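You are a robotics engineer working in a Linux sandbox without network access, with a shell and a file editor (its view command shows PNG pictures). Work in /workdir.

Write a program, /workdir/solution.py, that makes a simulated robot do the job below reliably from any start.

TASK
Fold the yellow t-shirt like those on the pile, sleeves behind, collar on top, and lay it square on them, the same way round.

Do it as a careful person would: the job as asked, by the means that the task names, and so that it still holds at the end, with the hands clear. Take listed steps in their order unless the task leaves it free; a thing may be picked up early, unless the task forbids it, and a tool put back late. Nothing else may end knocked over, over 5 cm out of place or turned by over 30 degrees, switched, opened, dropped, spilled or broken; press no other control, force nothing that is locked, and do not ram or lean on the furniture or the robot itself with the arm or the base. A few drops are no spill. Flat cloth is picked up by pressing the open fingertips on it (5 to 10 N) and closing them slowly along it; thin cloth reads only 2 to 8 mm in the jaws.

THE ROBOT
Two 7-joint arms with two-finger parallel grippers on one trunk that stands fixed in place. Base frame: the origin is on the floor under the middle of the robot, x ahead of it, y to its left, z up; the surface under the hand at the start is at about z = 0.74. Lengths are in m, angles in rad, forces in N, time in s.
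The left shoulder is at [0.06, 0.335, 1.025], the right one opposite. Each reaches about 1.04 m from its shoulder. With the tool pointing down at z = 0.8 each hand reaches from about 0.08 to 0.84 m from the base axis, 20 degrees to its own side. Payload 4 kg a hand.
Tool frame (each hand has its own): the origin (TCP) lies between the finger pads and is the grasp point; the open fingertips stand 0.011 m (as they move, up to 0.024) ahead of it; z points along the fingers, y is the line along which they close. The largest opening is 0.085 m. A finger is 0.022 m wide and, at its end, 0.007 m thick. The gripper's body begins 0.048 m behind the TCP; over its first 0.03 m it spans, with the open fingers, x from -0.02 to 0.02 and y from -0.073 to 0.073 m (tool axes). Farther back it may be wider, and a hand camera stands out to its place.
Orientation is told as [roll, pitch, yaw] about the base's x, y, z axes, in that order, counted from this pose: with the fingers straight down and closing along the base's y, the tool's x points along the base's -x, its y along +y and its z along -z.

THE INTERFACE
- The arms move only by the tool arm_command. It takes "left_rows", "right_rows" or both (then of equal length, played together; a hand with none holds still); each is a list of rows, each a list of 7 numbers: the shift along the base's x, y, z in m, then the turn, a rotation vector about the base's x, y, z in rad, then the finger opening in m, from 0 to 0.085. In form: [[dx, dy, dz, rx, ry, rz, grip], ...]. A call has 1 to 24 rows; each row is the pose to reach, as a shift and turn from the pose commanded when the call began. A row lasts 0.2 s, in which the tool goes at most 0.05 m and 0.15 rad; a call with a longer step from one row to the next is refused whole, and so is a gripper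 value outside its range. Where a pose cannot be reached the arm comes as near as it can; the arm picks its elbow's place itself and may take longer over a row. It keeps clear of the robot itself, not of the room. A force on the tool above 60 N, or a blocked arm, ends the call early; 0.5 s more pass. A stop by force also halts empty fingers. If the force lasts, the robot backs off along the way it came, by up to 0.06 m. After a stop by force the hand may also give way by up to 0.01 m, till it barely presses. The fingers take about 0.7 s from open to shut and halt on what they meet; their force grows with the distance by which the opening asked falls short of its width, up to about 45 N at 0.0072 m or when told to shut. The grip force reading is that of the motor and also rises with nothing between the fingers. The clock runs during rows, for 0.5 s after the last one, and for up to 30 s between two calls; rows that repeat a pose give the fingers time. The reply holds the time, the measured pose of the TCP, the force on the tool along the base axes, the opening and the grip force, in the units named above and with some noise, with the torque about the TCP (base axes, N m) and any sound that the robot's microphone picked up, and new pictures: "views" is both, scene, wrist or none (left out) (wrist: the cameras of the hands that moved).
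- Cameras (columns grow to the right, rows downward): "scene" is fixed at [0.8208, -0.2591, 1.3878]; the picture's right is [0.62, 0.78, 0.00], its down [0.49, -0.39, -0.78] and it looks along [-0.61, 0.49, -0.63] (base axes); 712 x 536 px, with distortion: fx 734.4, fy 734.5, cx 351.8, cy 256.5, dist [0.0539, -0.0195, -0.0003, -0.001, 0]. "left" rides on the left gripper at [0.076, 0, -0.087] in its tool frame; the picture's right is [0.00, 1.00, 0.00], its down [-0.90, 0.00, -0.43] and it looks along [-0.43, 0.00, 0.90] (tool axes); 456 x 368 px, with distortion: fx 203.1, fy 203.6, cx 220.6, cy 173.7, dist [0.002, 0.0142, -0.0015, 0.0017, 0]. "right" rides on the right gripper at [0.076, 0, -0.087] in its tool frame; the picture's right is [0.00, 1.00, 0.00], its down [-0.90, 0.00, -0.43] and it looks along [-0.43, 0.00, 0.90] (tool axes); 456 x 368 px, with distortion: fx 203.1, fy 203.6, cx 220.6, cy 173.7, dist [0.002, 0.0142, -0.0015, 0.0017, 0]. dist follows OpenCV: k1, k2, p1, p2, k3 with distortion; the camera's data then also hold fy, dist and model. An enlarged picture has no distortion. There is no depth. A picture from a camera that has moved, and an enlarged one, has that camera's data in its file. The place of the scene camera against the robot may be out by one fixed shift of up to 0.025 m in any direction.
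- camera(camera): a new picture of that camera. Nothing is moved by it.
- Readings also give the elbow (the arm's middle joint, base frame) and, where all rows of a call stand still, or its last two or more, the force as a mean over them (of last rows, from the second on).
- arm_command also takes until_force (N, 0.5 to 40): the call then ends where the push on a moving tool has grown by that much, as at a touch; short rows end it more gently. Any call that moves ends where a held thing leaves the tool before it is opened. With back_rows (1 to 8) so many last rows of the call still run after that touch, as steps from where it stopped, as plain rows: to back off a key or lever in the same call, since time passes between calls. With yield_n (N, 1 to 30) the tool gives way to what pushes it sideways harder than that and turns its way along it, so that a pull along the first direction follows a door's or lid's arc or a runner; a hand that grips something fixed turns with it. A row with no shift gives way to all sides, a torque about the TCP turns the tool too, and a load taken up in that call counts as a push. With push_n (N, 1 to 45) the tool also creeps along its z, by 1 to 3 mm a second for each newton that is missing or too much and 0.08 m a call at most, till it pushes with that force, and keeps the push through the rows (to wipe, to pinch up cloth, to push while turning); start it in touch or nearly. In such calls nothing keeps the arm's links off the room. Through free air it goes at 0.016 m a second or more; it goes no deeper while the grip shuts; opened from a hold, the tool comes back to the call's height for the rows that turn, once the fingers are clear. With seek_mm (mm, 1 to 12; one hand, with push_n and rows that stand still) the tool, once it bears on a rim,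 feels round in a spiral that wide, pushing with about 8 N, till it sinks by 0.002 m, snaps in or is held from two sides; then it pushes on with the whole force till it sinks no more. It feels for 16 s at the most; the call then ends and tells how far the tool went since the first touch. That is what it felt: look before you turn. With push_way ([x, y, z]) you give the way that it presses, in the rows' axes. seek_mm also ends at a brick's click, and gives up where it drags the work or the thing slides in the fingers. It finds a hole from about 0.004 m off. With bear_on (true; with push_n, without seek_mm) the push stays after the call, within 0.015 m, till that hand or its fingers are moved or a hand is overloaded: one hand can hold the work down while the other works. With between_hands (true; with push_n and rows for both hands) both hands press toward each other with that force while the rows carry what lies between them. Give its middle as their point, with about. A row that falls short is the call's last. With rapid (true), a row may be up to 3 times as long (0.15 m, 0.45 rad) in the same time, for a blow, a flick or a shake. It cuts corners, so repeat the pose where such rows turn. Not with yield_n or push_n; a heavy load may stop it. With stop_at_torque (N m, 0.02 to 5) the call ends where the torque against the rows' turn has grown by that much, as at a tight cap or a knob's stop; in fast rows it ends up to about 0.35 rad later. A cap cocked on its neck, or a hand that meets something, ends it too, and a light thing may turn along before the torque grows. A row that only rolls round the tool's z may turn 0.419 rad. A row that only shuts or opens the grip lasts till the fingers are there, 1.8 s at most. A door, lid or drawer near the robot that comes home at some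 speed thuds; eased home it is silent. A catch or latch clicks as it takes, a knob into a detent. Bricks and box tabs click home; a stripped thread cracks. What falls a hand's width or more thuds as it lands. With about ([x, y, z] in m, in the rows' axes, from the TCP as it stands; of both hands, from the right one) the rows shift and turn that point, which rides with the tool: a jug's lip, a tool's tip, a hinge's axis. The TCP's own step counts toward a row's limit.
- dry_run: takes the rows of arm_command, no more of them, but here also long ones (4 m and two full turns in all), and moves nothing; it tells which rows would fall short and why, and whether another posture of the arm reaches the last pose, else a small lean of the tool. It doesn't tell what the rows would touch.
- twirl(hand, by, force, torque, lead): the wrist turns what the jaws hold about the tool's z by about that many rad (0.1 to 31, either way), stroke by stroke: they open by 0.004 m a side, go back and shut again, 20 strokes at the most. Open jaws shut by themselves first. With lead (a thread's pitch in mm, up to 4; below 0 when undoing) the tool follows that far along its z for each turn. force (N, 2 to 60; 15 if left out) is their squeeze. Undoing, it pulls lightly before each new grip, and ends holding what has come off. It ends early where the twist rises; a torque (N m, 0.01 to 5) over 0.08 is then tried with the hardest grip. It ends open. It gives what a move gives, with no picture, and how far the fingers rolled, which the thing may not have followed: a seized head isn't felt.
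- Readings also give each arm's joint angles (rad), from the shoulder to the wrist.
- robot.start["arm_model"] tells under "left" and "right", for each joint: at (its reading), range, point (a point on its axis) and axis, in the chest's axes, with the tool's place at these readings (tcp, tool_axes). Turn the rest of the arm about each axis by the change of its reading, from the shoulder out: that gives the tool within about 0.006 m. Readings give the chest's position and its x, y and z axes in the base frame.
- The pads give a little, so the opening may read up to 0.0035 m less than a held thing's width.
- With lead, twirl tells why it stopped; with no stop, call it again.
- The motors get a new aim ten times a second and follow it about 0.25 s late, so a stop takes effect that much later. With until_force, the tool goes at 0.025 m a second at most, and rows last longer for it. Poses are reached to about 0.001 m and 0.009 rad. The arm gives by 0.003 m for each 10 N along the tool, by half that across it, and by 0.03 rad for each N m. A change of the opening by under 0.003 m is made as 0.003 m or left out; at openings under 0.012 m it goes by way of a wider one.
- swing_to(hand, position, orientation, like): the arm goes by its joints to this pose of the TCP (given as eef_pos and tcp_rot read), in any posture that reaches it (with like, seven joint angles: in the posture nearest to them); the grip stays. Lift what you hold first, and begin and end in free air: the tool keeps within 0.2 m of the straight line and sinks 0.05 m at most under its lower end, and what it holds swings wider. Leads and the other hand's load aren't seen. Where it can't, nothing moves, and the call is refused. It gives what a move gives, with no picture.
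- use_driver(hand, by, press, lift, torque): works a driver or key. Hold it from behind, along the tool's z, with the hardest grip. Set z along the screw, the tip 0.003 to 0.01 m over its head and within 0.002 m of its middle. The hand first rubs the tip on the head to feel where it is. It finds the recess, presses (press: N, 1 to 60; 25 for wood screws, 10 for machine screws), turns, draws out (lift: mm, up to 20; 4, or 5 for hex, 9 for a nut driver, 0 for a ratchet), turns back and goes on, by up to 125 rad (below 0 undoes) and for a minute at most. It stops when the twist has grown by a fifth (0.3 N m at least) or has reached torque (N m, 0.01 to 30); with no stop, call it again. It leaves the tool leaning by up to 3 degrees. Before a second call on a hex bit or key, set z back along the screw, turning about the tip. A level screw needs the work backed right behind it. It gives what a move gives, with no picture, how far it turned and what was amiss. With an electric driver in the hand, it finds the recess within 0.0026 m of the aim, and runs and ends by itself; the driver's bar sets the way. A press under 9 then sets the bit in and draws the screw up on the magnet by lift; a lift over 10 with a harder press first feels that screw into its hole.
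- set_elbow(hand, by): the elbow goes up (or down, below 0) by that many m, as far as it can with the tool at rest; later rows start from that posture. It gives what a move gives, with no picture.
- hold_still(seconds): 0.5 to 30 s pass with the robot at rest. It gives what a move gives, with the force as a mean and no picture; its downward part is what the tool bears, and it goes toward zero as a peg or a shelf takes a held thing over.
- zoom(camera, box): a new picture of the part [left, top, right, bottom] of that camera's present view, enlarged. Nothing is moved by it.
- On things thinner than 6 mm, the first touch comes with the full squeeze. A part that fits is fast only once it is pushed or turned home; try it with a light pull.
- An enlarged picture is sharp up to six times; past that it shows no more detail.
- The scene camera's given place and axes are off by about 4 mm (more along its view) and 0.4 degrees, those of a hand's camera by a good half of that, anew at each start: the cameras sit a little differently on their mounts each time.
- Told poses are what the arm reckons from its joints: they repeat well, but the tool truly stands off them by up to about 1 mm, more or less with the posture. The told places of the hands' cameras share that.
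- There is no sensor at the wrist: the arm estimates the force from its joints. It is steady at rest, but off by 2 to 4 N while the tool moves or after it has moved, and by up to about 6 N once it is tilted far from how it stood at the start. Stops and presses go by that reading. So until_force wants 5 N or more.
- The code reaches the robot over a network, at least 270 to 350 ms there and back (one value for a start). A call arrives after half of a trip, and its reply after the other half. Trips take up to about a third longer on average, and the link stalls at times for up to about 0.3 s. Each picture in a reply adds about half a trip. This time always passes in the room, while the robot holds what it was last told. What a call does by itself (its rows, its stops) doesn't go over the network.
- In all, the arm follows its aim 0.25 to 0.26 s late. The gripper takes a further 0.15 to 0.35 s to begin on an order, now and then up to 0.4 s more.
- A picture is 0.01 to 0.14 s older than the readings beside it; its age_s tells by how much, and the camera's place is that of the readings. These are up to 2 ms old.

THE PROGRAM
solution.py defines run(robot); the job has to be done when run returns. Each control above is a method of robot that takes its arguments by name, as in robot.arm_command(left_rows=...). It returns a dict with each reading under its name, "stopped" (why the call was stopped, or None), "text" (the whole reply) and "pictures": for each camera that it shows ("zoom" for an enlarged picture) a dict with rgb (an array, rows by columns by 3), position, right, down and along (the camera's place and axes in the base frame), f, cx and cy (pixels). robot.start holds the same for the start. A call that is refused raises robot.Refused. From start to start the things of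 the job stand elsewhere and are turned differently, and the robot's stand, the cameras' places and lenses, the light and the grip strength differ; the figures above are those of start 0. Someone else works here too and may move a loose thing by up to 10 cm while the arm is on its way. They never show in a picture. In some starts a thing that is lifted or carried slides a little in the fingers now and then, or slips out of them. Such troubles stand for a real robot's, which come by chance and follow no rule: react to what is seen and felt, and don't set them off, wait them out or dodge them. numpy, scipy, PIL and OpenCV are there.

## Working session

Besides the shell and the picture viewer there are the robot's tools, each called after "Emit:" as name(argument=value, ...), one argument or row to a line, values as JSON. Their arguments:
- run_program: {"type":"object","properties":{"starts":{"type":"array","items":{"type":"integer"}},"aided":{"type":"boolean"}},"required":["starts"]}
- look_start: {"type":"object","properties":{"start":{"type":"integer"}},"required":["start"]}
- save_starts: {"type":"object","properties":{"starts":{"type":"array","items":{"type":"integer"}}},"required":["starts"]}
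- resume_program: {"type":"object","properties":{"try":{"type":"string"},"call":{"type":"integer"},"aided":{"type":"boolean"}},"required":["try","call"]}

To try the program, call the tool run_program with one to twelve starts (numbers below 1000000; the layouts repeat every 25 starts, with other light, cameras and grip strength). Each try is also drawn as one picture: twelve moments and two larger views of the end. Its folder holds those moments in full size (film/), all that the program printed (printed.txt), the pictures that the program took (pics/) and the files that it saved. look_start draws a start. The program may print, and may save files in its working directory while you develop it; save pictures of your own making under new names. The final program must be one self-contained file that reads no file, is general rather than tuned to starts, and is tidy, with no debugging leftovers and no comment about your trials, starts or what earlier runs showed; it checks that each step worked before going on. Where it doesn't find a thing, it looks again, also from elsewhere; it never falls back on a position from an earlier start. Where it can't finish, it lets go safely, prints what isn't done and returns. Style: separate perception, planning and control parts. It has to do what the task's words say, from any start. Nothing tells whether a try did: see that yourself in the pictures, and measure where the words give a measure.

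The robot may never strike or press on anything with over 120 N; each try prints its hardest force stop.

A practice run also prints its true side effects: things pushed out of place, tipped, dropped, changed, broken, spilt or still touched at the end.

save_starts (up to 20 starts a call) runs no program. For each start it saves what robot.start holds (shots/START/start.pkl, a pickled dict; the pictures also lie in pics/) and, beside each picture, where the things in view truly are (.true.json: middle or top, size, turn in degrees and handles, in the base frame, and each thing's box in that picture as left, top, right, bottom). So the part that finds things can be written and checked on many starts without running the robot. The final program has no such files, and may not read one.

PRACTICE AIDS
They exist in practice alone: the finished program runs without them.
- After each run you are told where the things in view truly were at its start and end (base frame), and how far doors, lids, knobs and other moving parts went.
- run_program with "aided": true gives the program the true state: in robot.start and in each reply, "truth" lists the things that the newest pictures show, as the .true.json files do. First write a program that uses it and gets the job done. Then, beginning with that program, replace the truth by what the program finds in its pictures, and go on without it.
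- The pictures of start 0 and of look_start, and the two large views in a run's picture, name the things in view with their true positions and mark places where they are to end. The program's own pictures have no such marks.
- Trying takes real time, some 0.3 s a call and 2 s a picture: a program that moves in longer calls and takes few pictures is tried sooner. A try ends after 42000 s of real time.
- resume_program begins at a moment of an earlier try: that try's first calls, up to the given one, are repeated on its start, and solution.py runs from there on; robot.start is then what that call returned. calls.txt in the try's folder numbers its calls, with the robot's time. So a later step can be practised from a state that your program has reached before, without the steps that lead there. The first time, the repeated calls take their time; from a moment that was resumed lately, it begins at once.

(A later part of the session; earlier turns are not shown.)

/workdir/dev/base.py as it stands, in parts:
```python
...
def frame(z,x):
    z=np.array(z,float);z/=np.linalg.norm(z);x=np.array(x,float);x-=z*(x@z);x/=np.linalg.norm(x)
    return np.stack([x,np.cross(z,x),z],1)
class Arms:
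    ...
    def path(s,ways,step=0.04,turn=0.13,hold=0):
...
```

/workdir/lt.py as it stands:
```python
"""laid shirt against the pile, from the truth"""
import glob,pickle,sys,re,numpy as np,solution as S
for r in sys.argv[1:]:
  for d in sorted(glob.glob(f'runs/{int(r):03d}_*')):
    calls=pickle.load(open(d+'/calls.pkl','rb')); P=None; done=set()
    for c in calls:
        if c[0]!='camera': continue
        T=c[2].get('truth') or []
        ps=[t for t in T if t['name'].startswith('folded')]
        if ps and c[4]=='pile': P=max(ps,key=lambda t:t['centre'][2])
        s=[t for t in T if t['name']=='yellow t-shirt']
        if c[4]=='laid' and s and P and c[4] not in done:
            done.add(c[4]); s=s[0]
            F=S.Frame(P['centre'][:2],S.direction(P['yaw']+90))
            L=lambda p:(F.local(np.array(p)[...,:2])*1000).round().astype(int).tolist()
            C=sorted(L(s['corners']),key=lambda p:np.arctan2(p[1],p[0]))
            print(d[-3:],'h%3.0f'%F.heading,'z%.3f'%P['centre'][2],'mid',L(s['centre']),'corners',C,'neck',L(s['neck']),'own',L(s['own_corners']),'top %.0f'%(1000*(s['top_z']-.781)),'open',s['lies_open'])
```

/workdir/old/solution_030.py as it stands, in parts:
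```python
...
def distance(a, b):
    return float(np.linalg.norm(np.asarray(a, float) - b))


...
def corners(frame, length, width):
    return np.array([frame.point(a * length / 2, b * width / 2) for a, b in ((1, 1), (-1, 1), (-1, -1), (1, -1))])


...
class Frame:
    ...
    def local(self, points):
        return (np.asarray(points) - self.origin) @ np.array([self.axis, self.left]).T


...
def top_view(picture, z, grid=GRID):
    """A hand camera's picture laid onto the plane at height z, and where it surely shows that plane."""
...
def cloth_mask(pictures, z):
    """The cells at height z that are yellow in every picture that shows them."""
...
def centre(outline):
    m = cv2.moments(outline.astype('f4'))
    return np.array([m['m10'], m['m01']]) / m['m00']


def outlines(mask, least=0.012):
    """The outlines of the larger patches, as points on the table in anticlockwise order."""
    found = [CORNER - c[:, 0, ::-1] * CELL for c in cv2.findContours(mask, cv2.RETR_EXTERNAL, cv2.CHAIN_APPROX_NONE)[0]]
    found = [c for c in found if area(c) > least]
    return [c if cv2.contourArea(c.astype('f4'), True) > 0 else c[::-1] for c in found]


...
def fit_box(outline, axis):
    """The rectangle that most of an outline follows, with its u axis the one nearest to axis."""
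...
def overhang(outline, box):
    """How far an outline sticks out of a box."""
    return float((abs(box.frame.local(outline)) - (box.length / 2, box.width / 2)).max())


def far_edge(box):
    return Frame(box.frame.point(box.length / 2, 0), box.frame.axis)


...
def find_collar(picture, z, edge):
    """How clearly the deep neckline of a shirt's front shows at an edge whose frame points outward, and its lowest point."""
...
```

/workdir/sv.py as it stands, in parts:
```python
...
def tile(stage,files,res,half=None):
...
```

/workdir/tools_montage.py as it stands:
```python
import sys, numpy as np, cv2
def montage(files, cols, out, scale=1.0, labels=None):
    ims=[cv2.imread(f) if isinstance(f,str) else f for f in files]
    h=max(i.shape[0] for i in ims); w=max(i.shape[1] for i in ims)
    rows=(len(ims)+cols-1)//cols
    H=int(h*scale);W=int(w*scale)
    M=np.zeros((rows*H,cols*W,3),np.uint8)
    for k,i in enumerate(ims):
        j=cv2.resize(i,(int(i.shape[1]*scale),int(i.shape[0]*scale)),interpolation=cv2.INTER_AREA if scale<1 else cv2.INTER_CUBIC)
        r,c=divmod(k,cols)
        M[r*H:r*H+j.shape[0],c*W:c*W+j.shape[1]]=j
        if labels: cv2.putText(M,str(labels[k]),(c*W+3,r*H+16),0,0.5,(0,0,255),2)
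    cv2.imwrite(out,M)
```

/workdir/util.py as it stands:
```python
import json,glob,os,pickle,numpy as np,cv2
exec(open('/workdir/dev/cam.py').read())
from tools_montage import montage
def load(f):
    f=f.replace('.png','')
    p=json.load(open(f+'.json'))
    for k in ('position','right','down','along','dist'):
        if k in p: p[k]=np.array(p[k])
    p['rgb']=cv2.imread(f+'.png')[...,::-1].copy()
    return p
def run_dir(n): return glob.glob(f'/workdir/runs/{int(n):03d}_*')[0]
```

View /workdir/tmp/a.png

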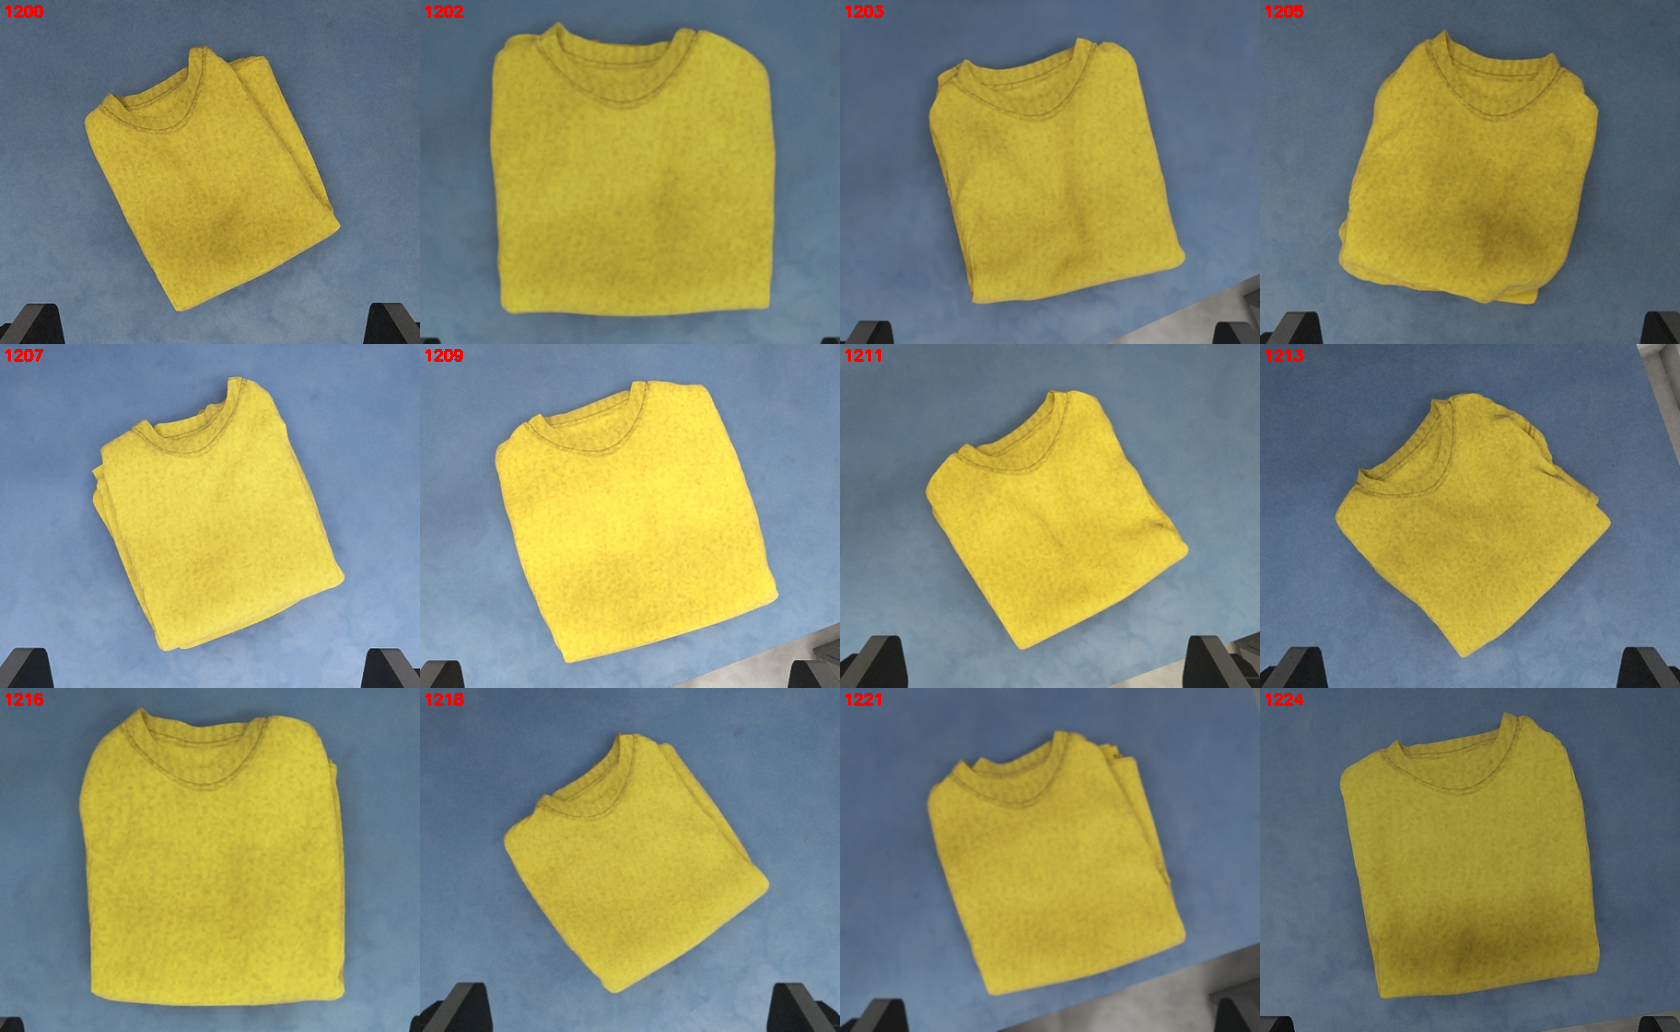

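```bash
cd /workdir && for s in 1205 1200; do echo $s; ls runs/030_start$s/pics/*.png | xargs -n1 basename | tail -22 | tr '\n' ' '; echo; tail -32 runs/030_start$s/calls.txt | tr '\n' '|'; echo; done; cat dev/cam.py; cat runs/030_start1205/pics/149_zoom.json; cat runs/030_start1205/pics/148_right.json; ls runs/030_start1205/film; grep -n "lt.py\|lp.py" -r *.py | head -3; head -30 lp.py
```

```text
1205
073_left.png 074_right.png 079_right.png 080_left.png 091_left.png 092_right.png 105_left.png 106_right.png 108_left.png 109_right.png 117_left.png 118_right.png 119_zoom.png 120_zoom.png 122_right.png 123_zoom.png 126_left.png 127_right.png 135_right.png 136_zoom.png 148_right.png 149_zoom.png 
88 201.2 s arm_command|89 205.2 s arm_command|90 205.5 s camera|91 205.9 s camera|92 206.6 s zoom|93 207.2 s zoom|94 210.5 s arm_command|95 210.8 s camera|96 211.4 s zoom|97 217.1 s arm_command|98 217.4 s camera|99 217.8 s camera|100 219.9 s arm_command|101 222.6 s arm_command|102 227.4 s arm_command|103 230.7 s arm_command|104 234.3 s arm_command|105 238.9 s arm_command|106 239.3 s camera|107 240.0 s zoom|108 241.5 s arm_command|109 246.2 s arm_command|110 248.9 s arm_command|111 250.3 s arm_command|112 251.3 s arm_command|113 252.9 s arm_command|114 255.9 s arm_command|115 257.4 s arm_command|116 261.9 s arm_command|117 262.2 s camera|118 262.9 s zoom|119 265.5 s arm_command|
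1200
092_left.png 093_right.png 098_right.png 099_left.png 111_left.png 112_right.png 129_left.png 130_right.png 133_left.png 134_right.png 141_left.png 142_right.png 143_zoom.png 144_zoom.png 146_right.png 147_zoom.png 149_left.png 150_right.png 159_right.png 160_zoom.png 176_right.png 177_zoom.png 
111 287.4 s zoom|112 288.0 s zoom|113 290.7 s arm_command|114 291.1 s camera|115 291.9 s zoom|116 296.7 s arm_command|117 297.0 s camera|118 297.6 s camera|119 299.7 s arm_command|120 305.6 s arm_command|121 312.4 s arm_command|122 315.7 s arm_command|123 320.2 s arm_command|124 325.1 s arm_command|125 325.5 s camera|126 326.2 s zoom|127 328.5 s arm_command|128 338.2 s arm_command|129 341.2 s arm_command|130 343.1 s arm_command|131 344.1 s arm_command|132 349.4 s arm_command|133 352.9 s swing_to|134 357.7 s arm_command|135 360.6 s arm_command|136 362.2 s arm_command|137 365.1 s arm_command|138 374.5 s swing_to|139 376.4 s arm_command|140 376.9 s camera|141 377.6 s zoom|142 379.4 s arm_command|
def project(pic,P):
    d=np.asarray(P,float)-pic['position']
    z=d@pic['along']; zz=np.maximum(z,1e-3)
    x=d@pic['right']/zz; y=d@pic['down']/zz
    if 'dist' in pic:
        k1,k2,p1,p2,k3=pic['dist']; r2=np.minimum(x*x+y*y,3.0)
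        g=1+r2*(k1+r2*(k2+r2*k3))
        x,y=x*g+2*p1*x*y+p2*(r2+2*x*x),y*g+p1*(r2+2*y*y)+2*p2*x*y
    return np.stack([pic['cx']+pic['f']*x,pic['cy']+pic.get('fy',pic['f'])*y],-1),z
def ortho(pic,x0,x1,y0,y1,res=0.002,z=0.742):
    xs=np.arange(x1,x0,-res);ys=np.arange(y1,y0,-res)
    X,Y=np.meshgrid(xs,ys,indexing='ij')
    uv,d=project(pic,np.stack([X,Y,np.full_like(X,z)],-1))
    uv[d<0.02]=-99
    return cv2.remap(pic['rgb'],uv[...,0].astype('f4'),uv[...,1].astype('f4'),cv2.INTER_LINEAR)
{"position": [0.6251, -0.151, 1.2487], "right": [0.1531, -0.9882, -0.0025], "down": [-0.9879, -0.1532, 0.0224], "along": [-0.0224, -0.001, -0.9997], "f": 511.9, "cx": 228.8, "cy": 262.7, "age_s": 0.045}{"position": [0.6251, -0.1509, 1.2487], "right": [0.1536, -0.9882, -0.0029], "down": [-0.9879, -0.1537, 0.0228], "along": [-0.0229, -0.0006, -0.9997], "f": 203.1, "cx": 220.6, "cy": 173.7, "fy": 203.6, "dist": [0.002, 0.0142, -0.0015, 0.0017, 0], "model": "radial", "age_s": 0.042}00_0s.png
01_20s.png
02_37s.png
03_57s.png
04_76s.png
05_97s.png
06_114s.png
07_137s.png
08_163s.png
09_194s.png
10_231s.png
11_266s.png
"""hands against packet and pile"""
import glob,pickle,sys,numpy as np,solution as S
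from scipy.spatial.transform import Rotation as R
def tips(st,h):
    A=R.from_euler('xyz',st[h+'_tcp_rot']).as_matrix()@np.diag([-1.,1,-1]); return np.array(st[h+'_eef_pos'])+.02*A[:,2]
m=lambda x:np.round(np.array(x)*1000).astype(int).tolist()
def quad(C,F):
    L=F.local(np.array(C)[:,:2]); return np.array([L[np.argmax(L@w)] for w in ((-1,1),(-1,-1),(1,1),(1,-1))])
rows=[]
for r in sys.argv[1:]:
  for d in sorted(glob.glob(f'runs/{int(r):03d}_*')):
    calls=pickle.load(open(d+'/calls.pkl','rb')); P=None
    k=[i for i,c in enumerate(calls) if c[4]=='lifted' and c[0]=='arm_command']
    if not k: continue
    for c in calls[:k[0]]:
        ps=[t for t in c[2].get('truth') or [] if t['name'].startswith('folded')]
        if ps and c[0]=='camera': P=max(ps,key=lambda t:t['centre'][2])
        s=[t for t in c[2].get('truth') or [] if t['name']=='yellow t-shirt']
        if s and c[4]=='folded' and c[0]=='camera': T=s[0]
        if s and c[4]=='lifted': H=s[0]
    F=S.Frame(P['centre'][:2],S.direction(P['yaw']+90))
    q=quad(T['corners'],S.Frame((0,0),(1,0))); G=S.Frame((q[0]+q[1])/2,-S.across(q[0]-q[1]))
    A=[i for i in range(k[0]) if calls[i][0]=='arm_command']
    j=max(b for a,b in zip(A,A[1:]) if calls[a][2]['left_opening']>.03>calls[b][2]['left_opening'])
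    pin=np.array([G.local(tips(calls[j][2],h)[:2]) for h in S.HANDS])
    h=S.unit(pin[0]-pin[1]); pred=-pin.mean(0)@h
    last=[i for i in k if calls[i][2]['left_opening']<.015][-1]
    dn=np.array([F.local(tips(calls[last][2],h)[:2]) for h in S.HANDS])
    E=next(s for c in calls[last:] if c[4]=='laid' for s in c[2].get('truth') or [] if s['name']=='yellow t-shirt')
    e=quad(E['corners'],F); hm=np.mean([tips(calls[A[-1]][2],h) for h in S.HANDS],0)
```

```bash
cd /workdir && cat > ev2.py <<'EOF'
"""ev2.py run: the last lay of a clean run in the pile's frame (pile as seen just before), and the last look"""
import sys
from util import *
import importlib.util
sp=importlib.util.spec_from_file_location('S','/workdir/old/solution_030.py'); S=importlib.util.module_from_spec(sp); sp.loader.exec_module(S)
def pile_looks(d):
    fs=sorted(glob.glob(d+'/pics/*.png')); fs=[f for f in fs if not os.path.basename(f).startswith('000')]
    kind=[f.split('_')[-1][:-4] for f in fs]; num=[int(os.path.basename(f)[:3]) for f in fs]
    out=[]
    for i in range(len(fs)-1):
        if kind[i]=='right' and kind[i+1]=='zoom' and num[i+1]==num[i]+1 and not(i and kind[i-1]=='left' and num[i-1]==num[i]-1): out.append((i,fs[i],fs[i+1]))
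    lefts=[i for i,k in enumerate(kind) if k=='left']
    return out,lefts[-1]
def outline(f,z):
    p=load(f); c=p['position'][:2]
    return min(S.outlines(S.cloth_mask([p],z)),key=lambda o:S.distance(S.centre(o),c))
def view(f,z,F,h=0.17,px=400):
    p=load(f); g=(np.moveaxis(np.indices((px,px)),0,-1)-px/2)*(-2*h/px)
    P=F.origin+g@np.array([F.axis,F.left]); rgb,_=S.top_view(p,z,P)
    return rgb[...,::-1].astype('u1').copy(), lambda q:np.rint(px/2-F.local(q)[...,::-1]*px/(2*h)).astype('i4')
ims=[];lab=[]
for d in sorted(glob.glob(f'runs/{int(sys.argv[1]):03d}_*')):
    s=d.split('start')[1]
    if sys.argv[2:] and s not in sys.argv[2:]: continue
    L,last=pile_looks(d)
    before=[l for l in L if l[0]<last][-1]; after=[l for l in L if l[0]>last]
    pile=S.fit_box(outline(before[1],0.778),(1,0)); F=pile.frame
    o=outline(after[0][1],0.796); b=S.fit_box(o,F.axis); u,v=F.local(o).T
    oe=outline(after[-1][1],0.796); be=S.fit_box(oe,F.axis)
    col=S.find_collar(load(after[-1][2]),0.82,S.far_edge(be))
    m=lambda x:np.round(np.array(x)*1000).astype(int).tolist()
    print(s,'pile',m(pile[1:3]),'| laid: far,near,left,right over true pile',m([u.max()-.122,-u.min()-.122,v.max()-.1075,-v.min()-.1075]),'off',m(F.local(b.frame.origin)),'turn',round(b.frame.heading-F.heading),
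      '| end: size',m(be[1:3]),'ext',m(np.ptp(be.frame.local(oe),axis=0)),'fill',round(be.fill,2),'out',m(S.overhang(oe,be)),'collar',round(col.clarity,1),m(be.frame.local(col.point)))
    im,px=view(after[0][2],0.796,F)
    cv2.polylines(im,[px(S.corners(F,.244,.215))],True,(0,0,255),1); cv2.polylines(im,[px(S.corners(F,.294,.265))],True,(255,255,255),1)
    ims.append(im); lab.append(s)
montage(ims,4,'tmp/a.png',1.0,lab)
EOF
python ev2.py 30
```

```text
1200 pile [226, 206] | laid: far,near,left,right over true pile [13, -8, 2, -5] off [6, 3] turn 1 | end: size [234, 207] ext [248, 211] fill 0.9 out 12 collar 2.3 [58, 16]
1202 pile [222, 200] | laid: far,near,left,right over true pile [-4, -5, 7, 13] off [-1, -4] turn 3 | end: size [228, 227] ext [239, 233] fill 0.9 out 9 collar 2.5 [53, 7]
1203 pile [222, 200] | laid: far,near,left,right over true pile [2, -10, -6, 1] off [2, -4] turn 0 | end: size [225, 204] ext [237, 211] fill 0.9 out 11 collar 2.7 [51, -3]
1205 pile [223, 201] | laid: far,near,left,right over true pile [8, 2, 2, 1] off [0, 3] turn 3 | end: size [232, 213] ext [245, 220] fill 0.87 out 9 collar 2.4 [52, -7]
1207 pile [224, 203] | laid: far,near,left,right over true pile [7, -10, -3, 4] off [5, -2] turn -3 | end: size [230, 208] ext [244, 215] fill 0.88 out 12 collar 2.6 [65, -13]
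1209 pile [224, 202] | laid: far,near,left,right over true pile [6, 0, 9, 13] off [1, -1] turn 1 | end: size [245, 234] ext [253, 240] fill 0.91 out 6 collar 2.5 [68, 5]
1211 pile [224, 202] | laid: far,near,left,right over true pile [1, -9, -6, 16] off [2, -10] turn 1 | end: size [226, 217] ext [237, 221] fill 0.91 out 8 collar 2.6 [55, -13]
1213 pile [227, 205] | laid: far,near,left,right over true pile [12, -6, 24, 9] off [5, 7] turn -4 | end: size [234, 232] ext [244, 241] fill 0.89 out 8 collar 2.4 [51, 1]
1216 pile [225, 200] | laid: far,near,left,right over true pile [4, -6, 7, 2] off [3, 2] turn 3 | end: size [234, 212] ext [246, 217] fill 0.89 out 10 collar 2.5 [58, 4]
1218 pile [224, 202] | laid: far,near,left,right over true pile [0, -7, 9, 2] off [0, 3] turn -2 | end: size [227, 223] ext [240, 226] fill 0.91 out 11 collar 2.4 [58, -9]
1221 pile [223, 202] | laid: far,near,left,right over true pile [4, -8, 8, -7] off [3, 7] turn 0 | end: size [231, 212] ext [240, 216] fill 0.91 out 7 collar 2.6 [60, 9]
1224 pile [223, 199] | laid: far,near,left,right over true pile [10, -10, 0, 0] off [3, -2] turn 1 | end: size [228, 210] ext [244, 212] fill 0.91 out 14 collar 2.6 [61, -2]
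```

View /workdir/tmp/a.png

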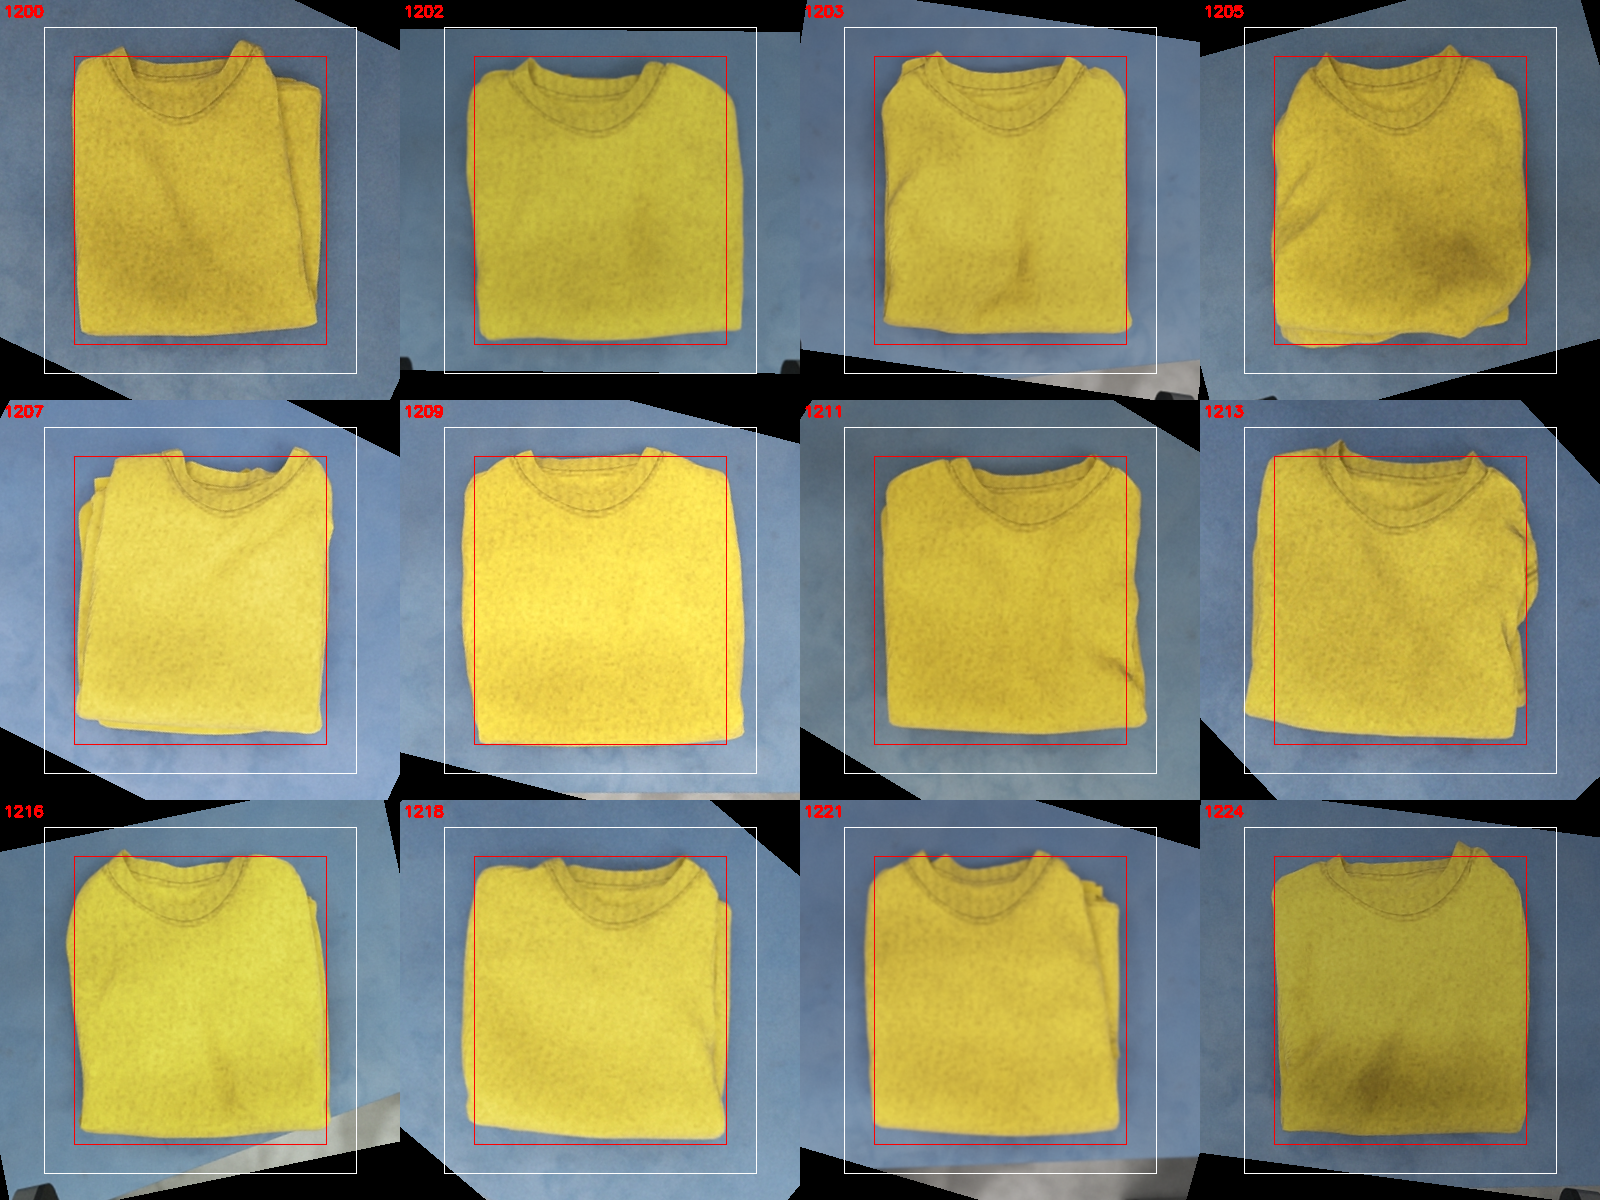

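```bash
cd /workdir && cat > cal.py <<'EOF'
import sys
from util import *
import sv, importlib.util
sp=importlib.util.spec_from_file_location('S','/workdir/old/solution_030.py'); S=importlib.util.module_from_spec(sp); sp.loader.exec_module(S)
m=lambda x:np.round(np.array(x)*1000).astype(int).tolist()
shown=False
for r in (25,26,27):
  for d in sorted(glob.glob(f'runs/{r:03d}_*')):
    try: calls=pickle.load(open(d+'/calls.pkl','rb'))
    except Exception: continue
    fs=sorted(glob.glob(d+'/pics/*.png')); fs=[f for f in fs if not os.path.basename(f).startswith('000')]
    pc=[c for c in calls if c[0] in('camera','zoom')]; fs=fs[-len(pc):]
    cand=[(f,c) for f,c in zip(fs,pc) if c[4] in('laid','patted') and f.endswith('right.png')]
    if not cand: continue
    f,c=cand[-1]
    T=[t for t in c[2].get('truth') or [] if t['name']=='yellow t-shirt']
    if not T: continue
    T=T[0]
    if not shown: print({k:v for k,v in T.items()}); shown=True
    p=load(f); o=min(S.outlines(S.cloth_mask([p],0.796)),key=lambda o:S.distance(S.centre(o),p['position'][:2]))
    b=S.fit_box(o,(1,0))
    C=np.array(T['corners'])[:,:2] if 'corners' in T else None
    print(d[5:],c[4],'box',m(b[1:3]),'ext',m(np.ptp(b.frame.local(o),axis=0)),'true size',m(T.get('size',0)),'corners ext',m(np.ptp(b.frame.local(C),axis=0)) if C is not None else '','open',T.get('lies_open'),'top',T.get('top_z'))
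EOF
python cal.py
```

```text
{'name': 'yellow t-shirt', 'centre': [0.497, -0.527, 0.795], 'corners': [[0.394, -0.627, 0.813], [0.607, -0.623, 0.799], [0.609, -0.433, 0.787], [0.403, -0.426, 0.799]], 'top_z': 0.828, 'own_corners': [[0.606, -0.504, 0.785], [0.603, -0.577, 0.789], [0.471, -0.597, 0.8], [0.489, -0.47, 0.795]], 'lies_open': 0.27, 'neck': [0.617, -0.546, 0.783]}
027_start901 laid box [225, 218] ext [234, 221] true size 0 corners ext [213, 201] open 0.27 top 0.828
027_start902 laid box [229, 222] ext [239, 228] true size 0 corners ext [211, 212] open 0.28 top 0.839
027_start904 laid box [216, 195] ext [223, 200] true size 0 corners ext [430, 324] open 0.53 top 0.787
027_start905 laid box [234, 217] ext [244, 224] true size 0 corners ext [221, 205] open 0.29 top 0.823
027_start907 laid box [213, 192] ext [221, 199] true size 0 corners ext [444, 431] open 0.76 top 0.777
027_start912 laid box [232, 231] ext [242, 236] true size 0 corners ext [223, 217] open 0.3 top 0.825
027_start913 patted box [234, 217] ext [243, 225] true size 0 corners ext [234, 213] open 0.28 top 0.818
027_start916 patted box [234, 213] ext [246, 219] true size 0 corners ext [226, 190] open 0.27 top 0.826
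027_start918 patted box [228, 223] ext [239, 233] true size 0 corners ext [222, 212] open 0.28 top 0.82
027_start919 patted box [235, 221] ext [247, 226] true size 0 corners ext [214, 224] open 0.28 top 0.819
027_start922 laid box [231, 215] ext [241, 219] true size 0 corners ext [207, 204] open 0.26 top 0.831
```

```bash
cd /workdir && cat > sq.py <<'EOF'
"""sq.py dir [from to]: top views of all two-camera looks and pile looks in a clean run"""
import sys
from util import *
import sv
d=sys.argv[1]; lo,hi=(int(sys.argv[2]),int(sys.argv[3])) if sys.argv[3:] else (1,9999)
fs=[f for f in sorted(glob.glob(d+'/pics/*.png')) if lo<=int(os.path.basename(f)[:3])<=hi]
groups=[]
for f in fs:
    n=int(os.path.basename(f)[:3])
    if groups and n==groups[-1][-1][0]+1: groups[-1].append((n,f))
    else: groups.append([(n,f)])
ims=[];lab=[]
for g in groups:
    files=[f for n,f in g]; raw=[f for f in files if 'zoom' not in f]
    if not raw or load(raw[0])['position'][2]<1.15: continue
    ims.append(sv.tile('spread' if len(raw)>1 else 'x',files,300)); lab.append(str(g[0][0]))
montage(ims,min(6,len(ims)),sys.argv[4] if sys.argv[4:] else 'tmp/a.png',1.0,lab)
EOF
python sq.py runs/030_start1207 10 999 tmp/b.png; python sq.py runs/030_start1202 10 999 tmp/c.png
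python - <<'EOF'
import cv2,sys
sys.path.insert(0,'/workdir')
from tools_montage import montage
d='/workdir/runs/030_start1205/'
fs=['pics/108_left','pics/109_right','pics/119_zoom','pics/120_zoom','pics/126_left','pics/127_right','pics/136_zoom','film/10_231s','film/11_266s']
montage([cv2.resize(cv2.imread(d+f+'.png'),(560,450)) for f in fs],3,'/workdir/tmp/a.png',1.0,fs)
EOF
```

```text
(no output)
```

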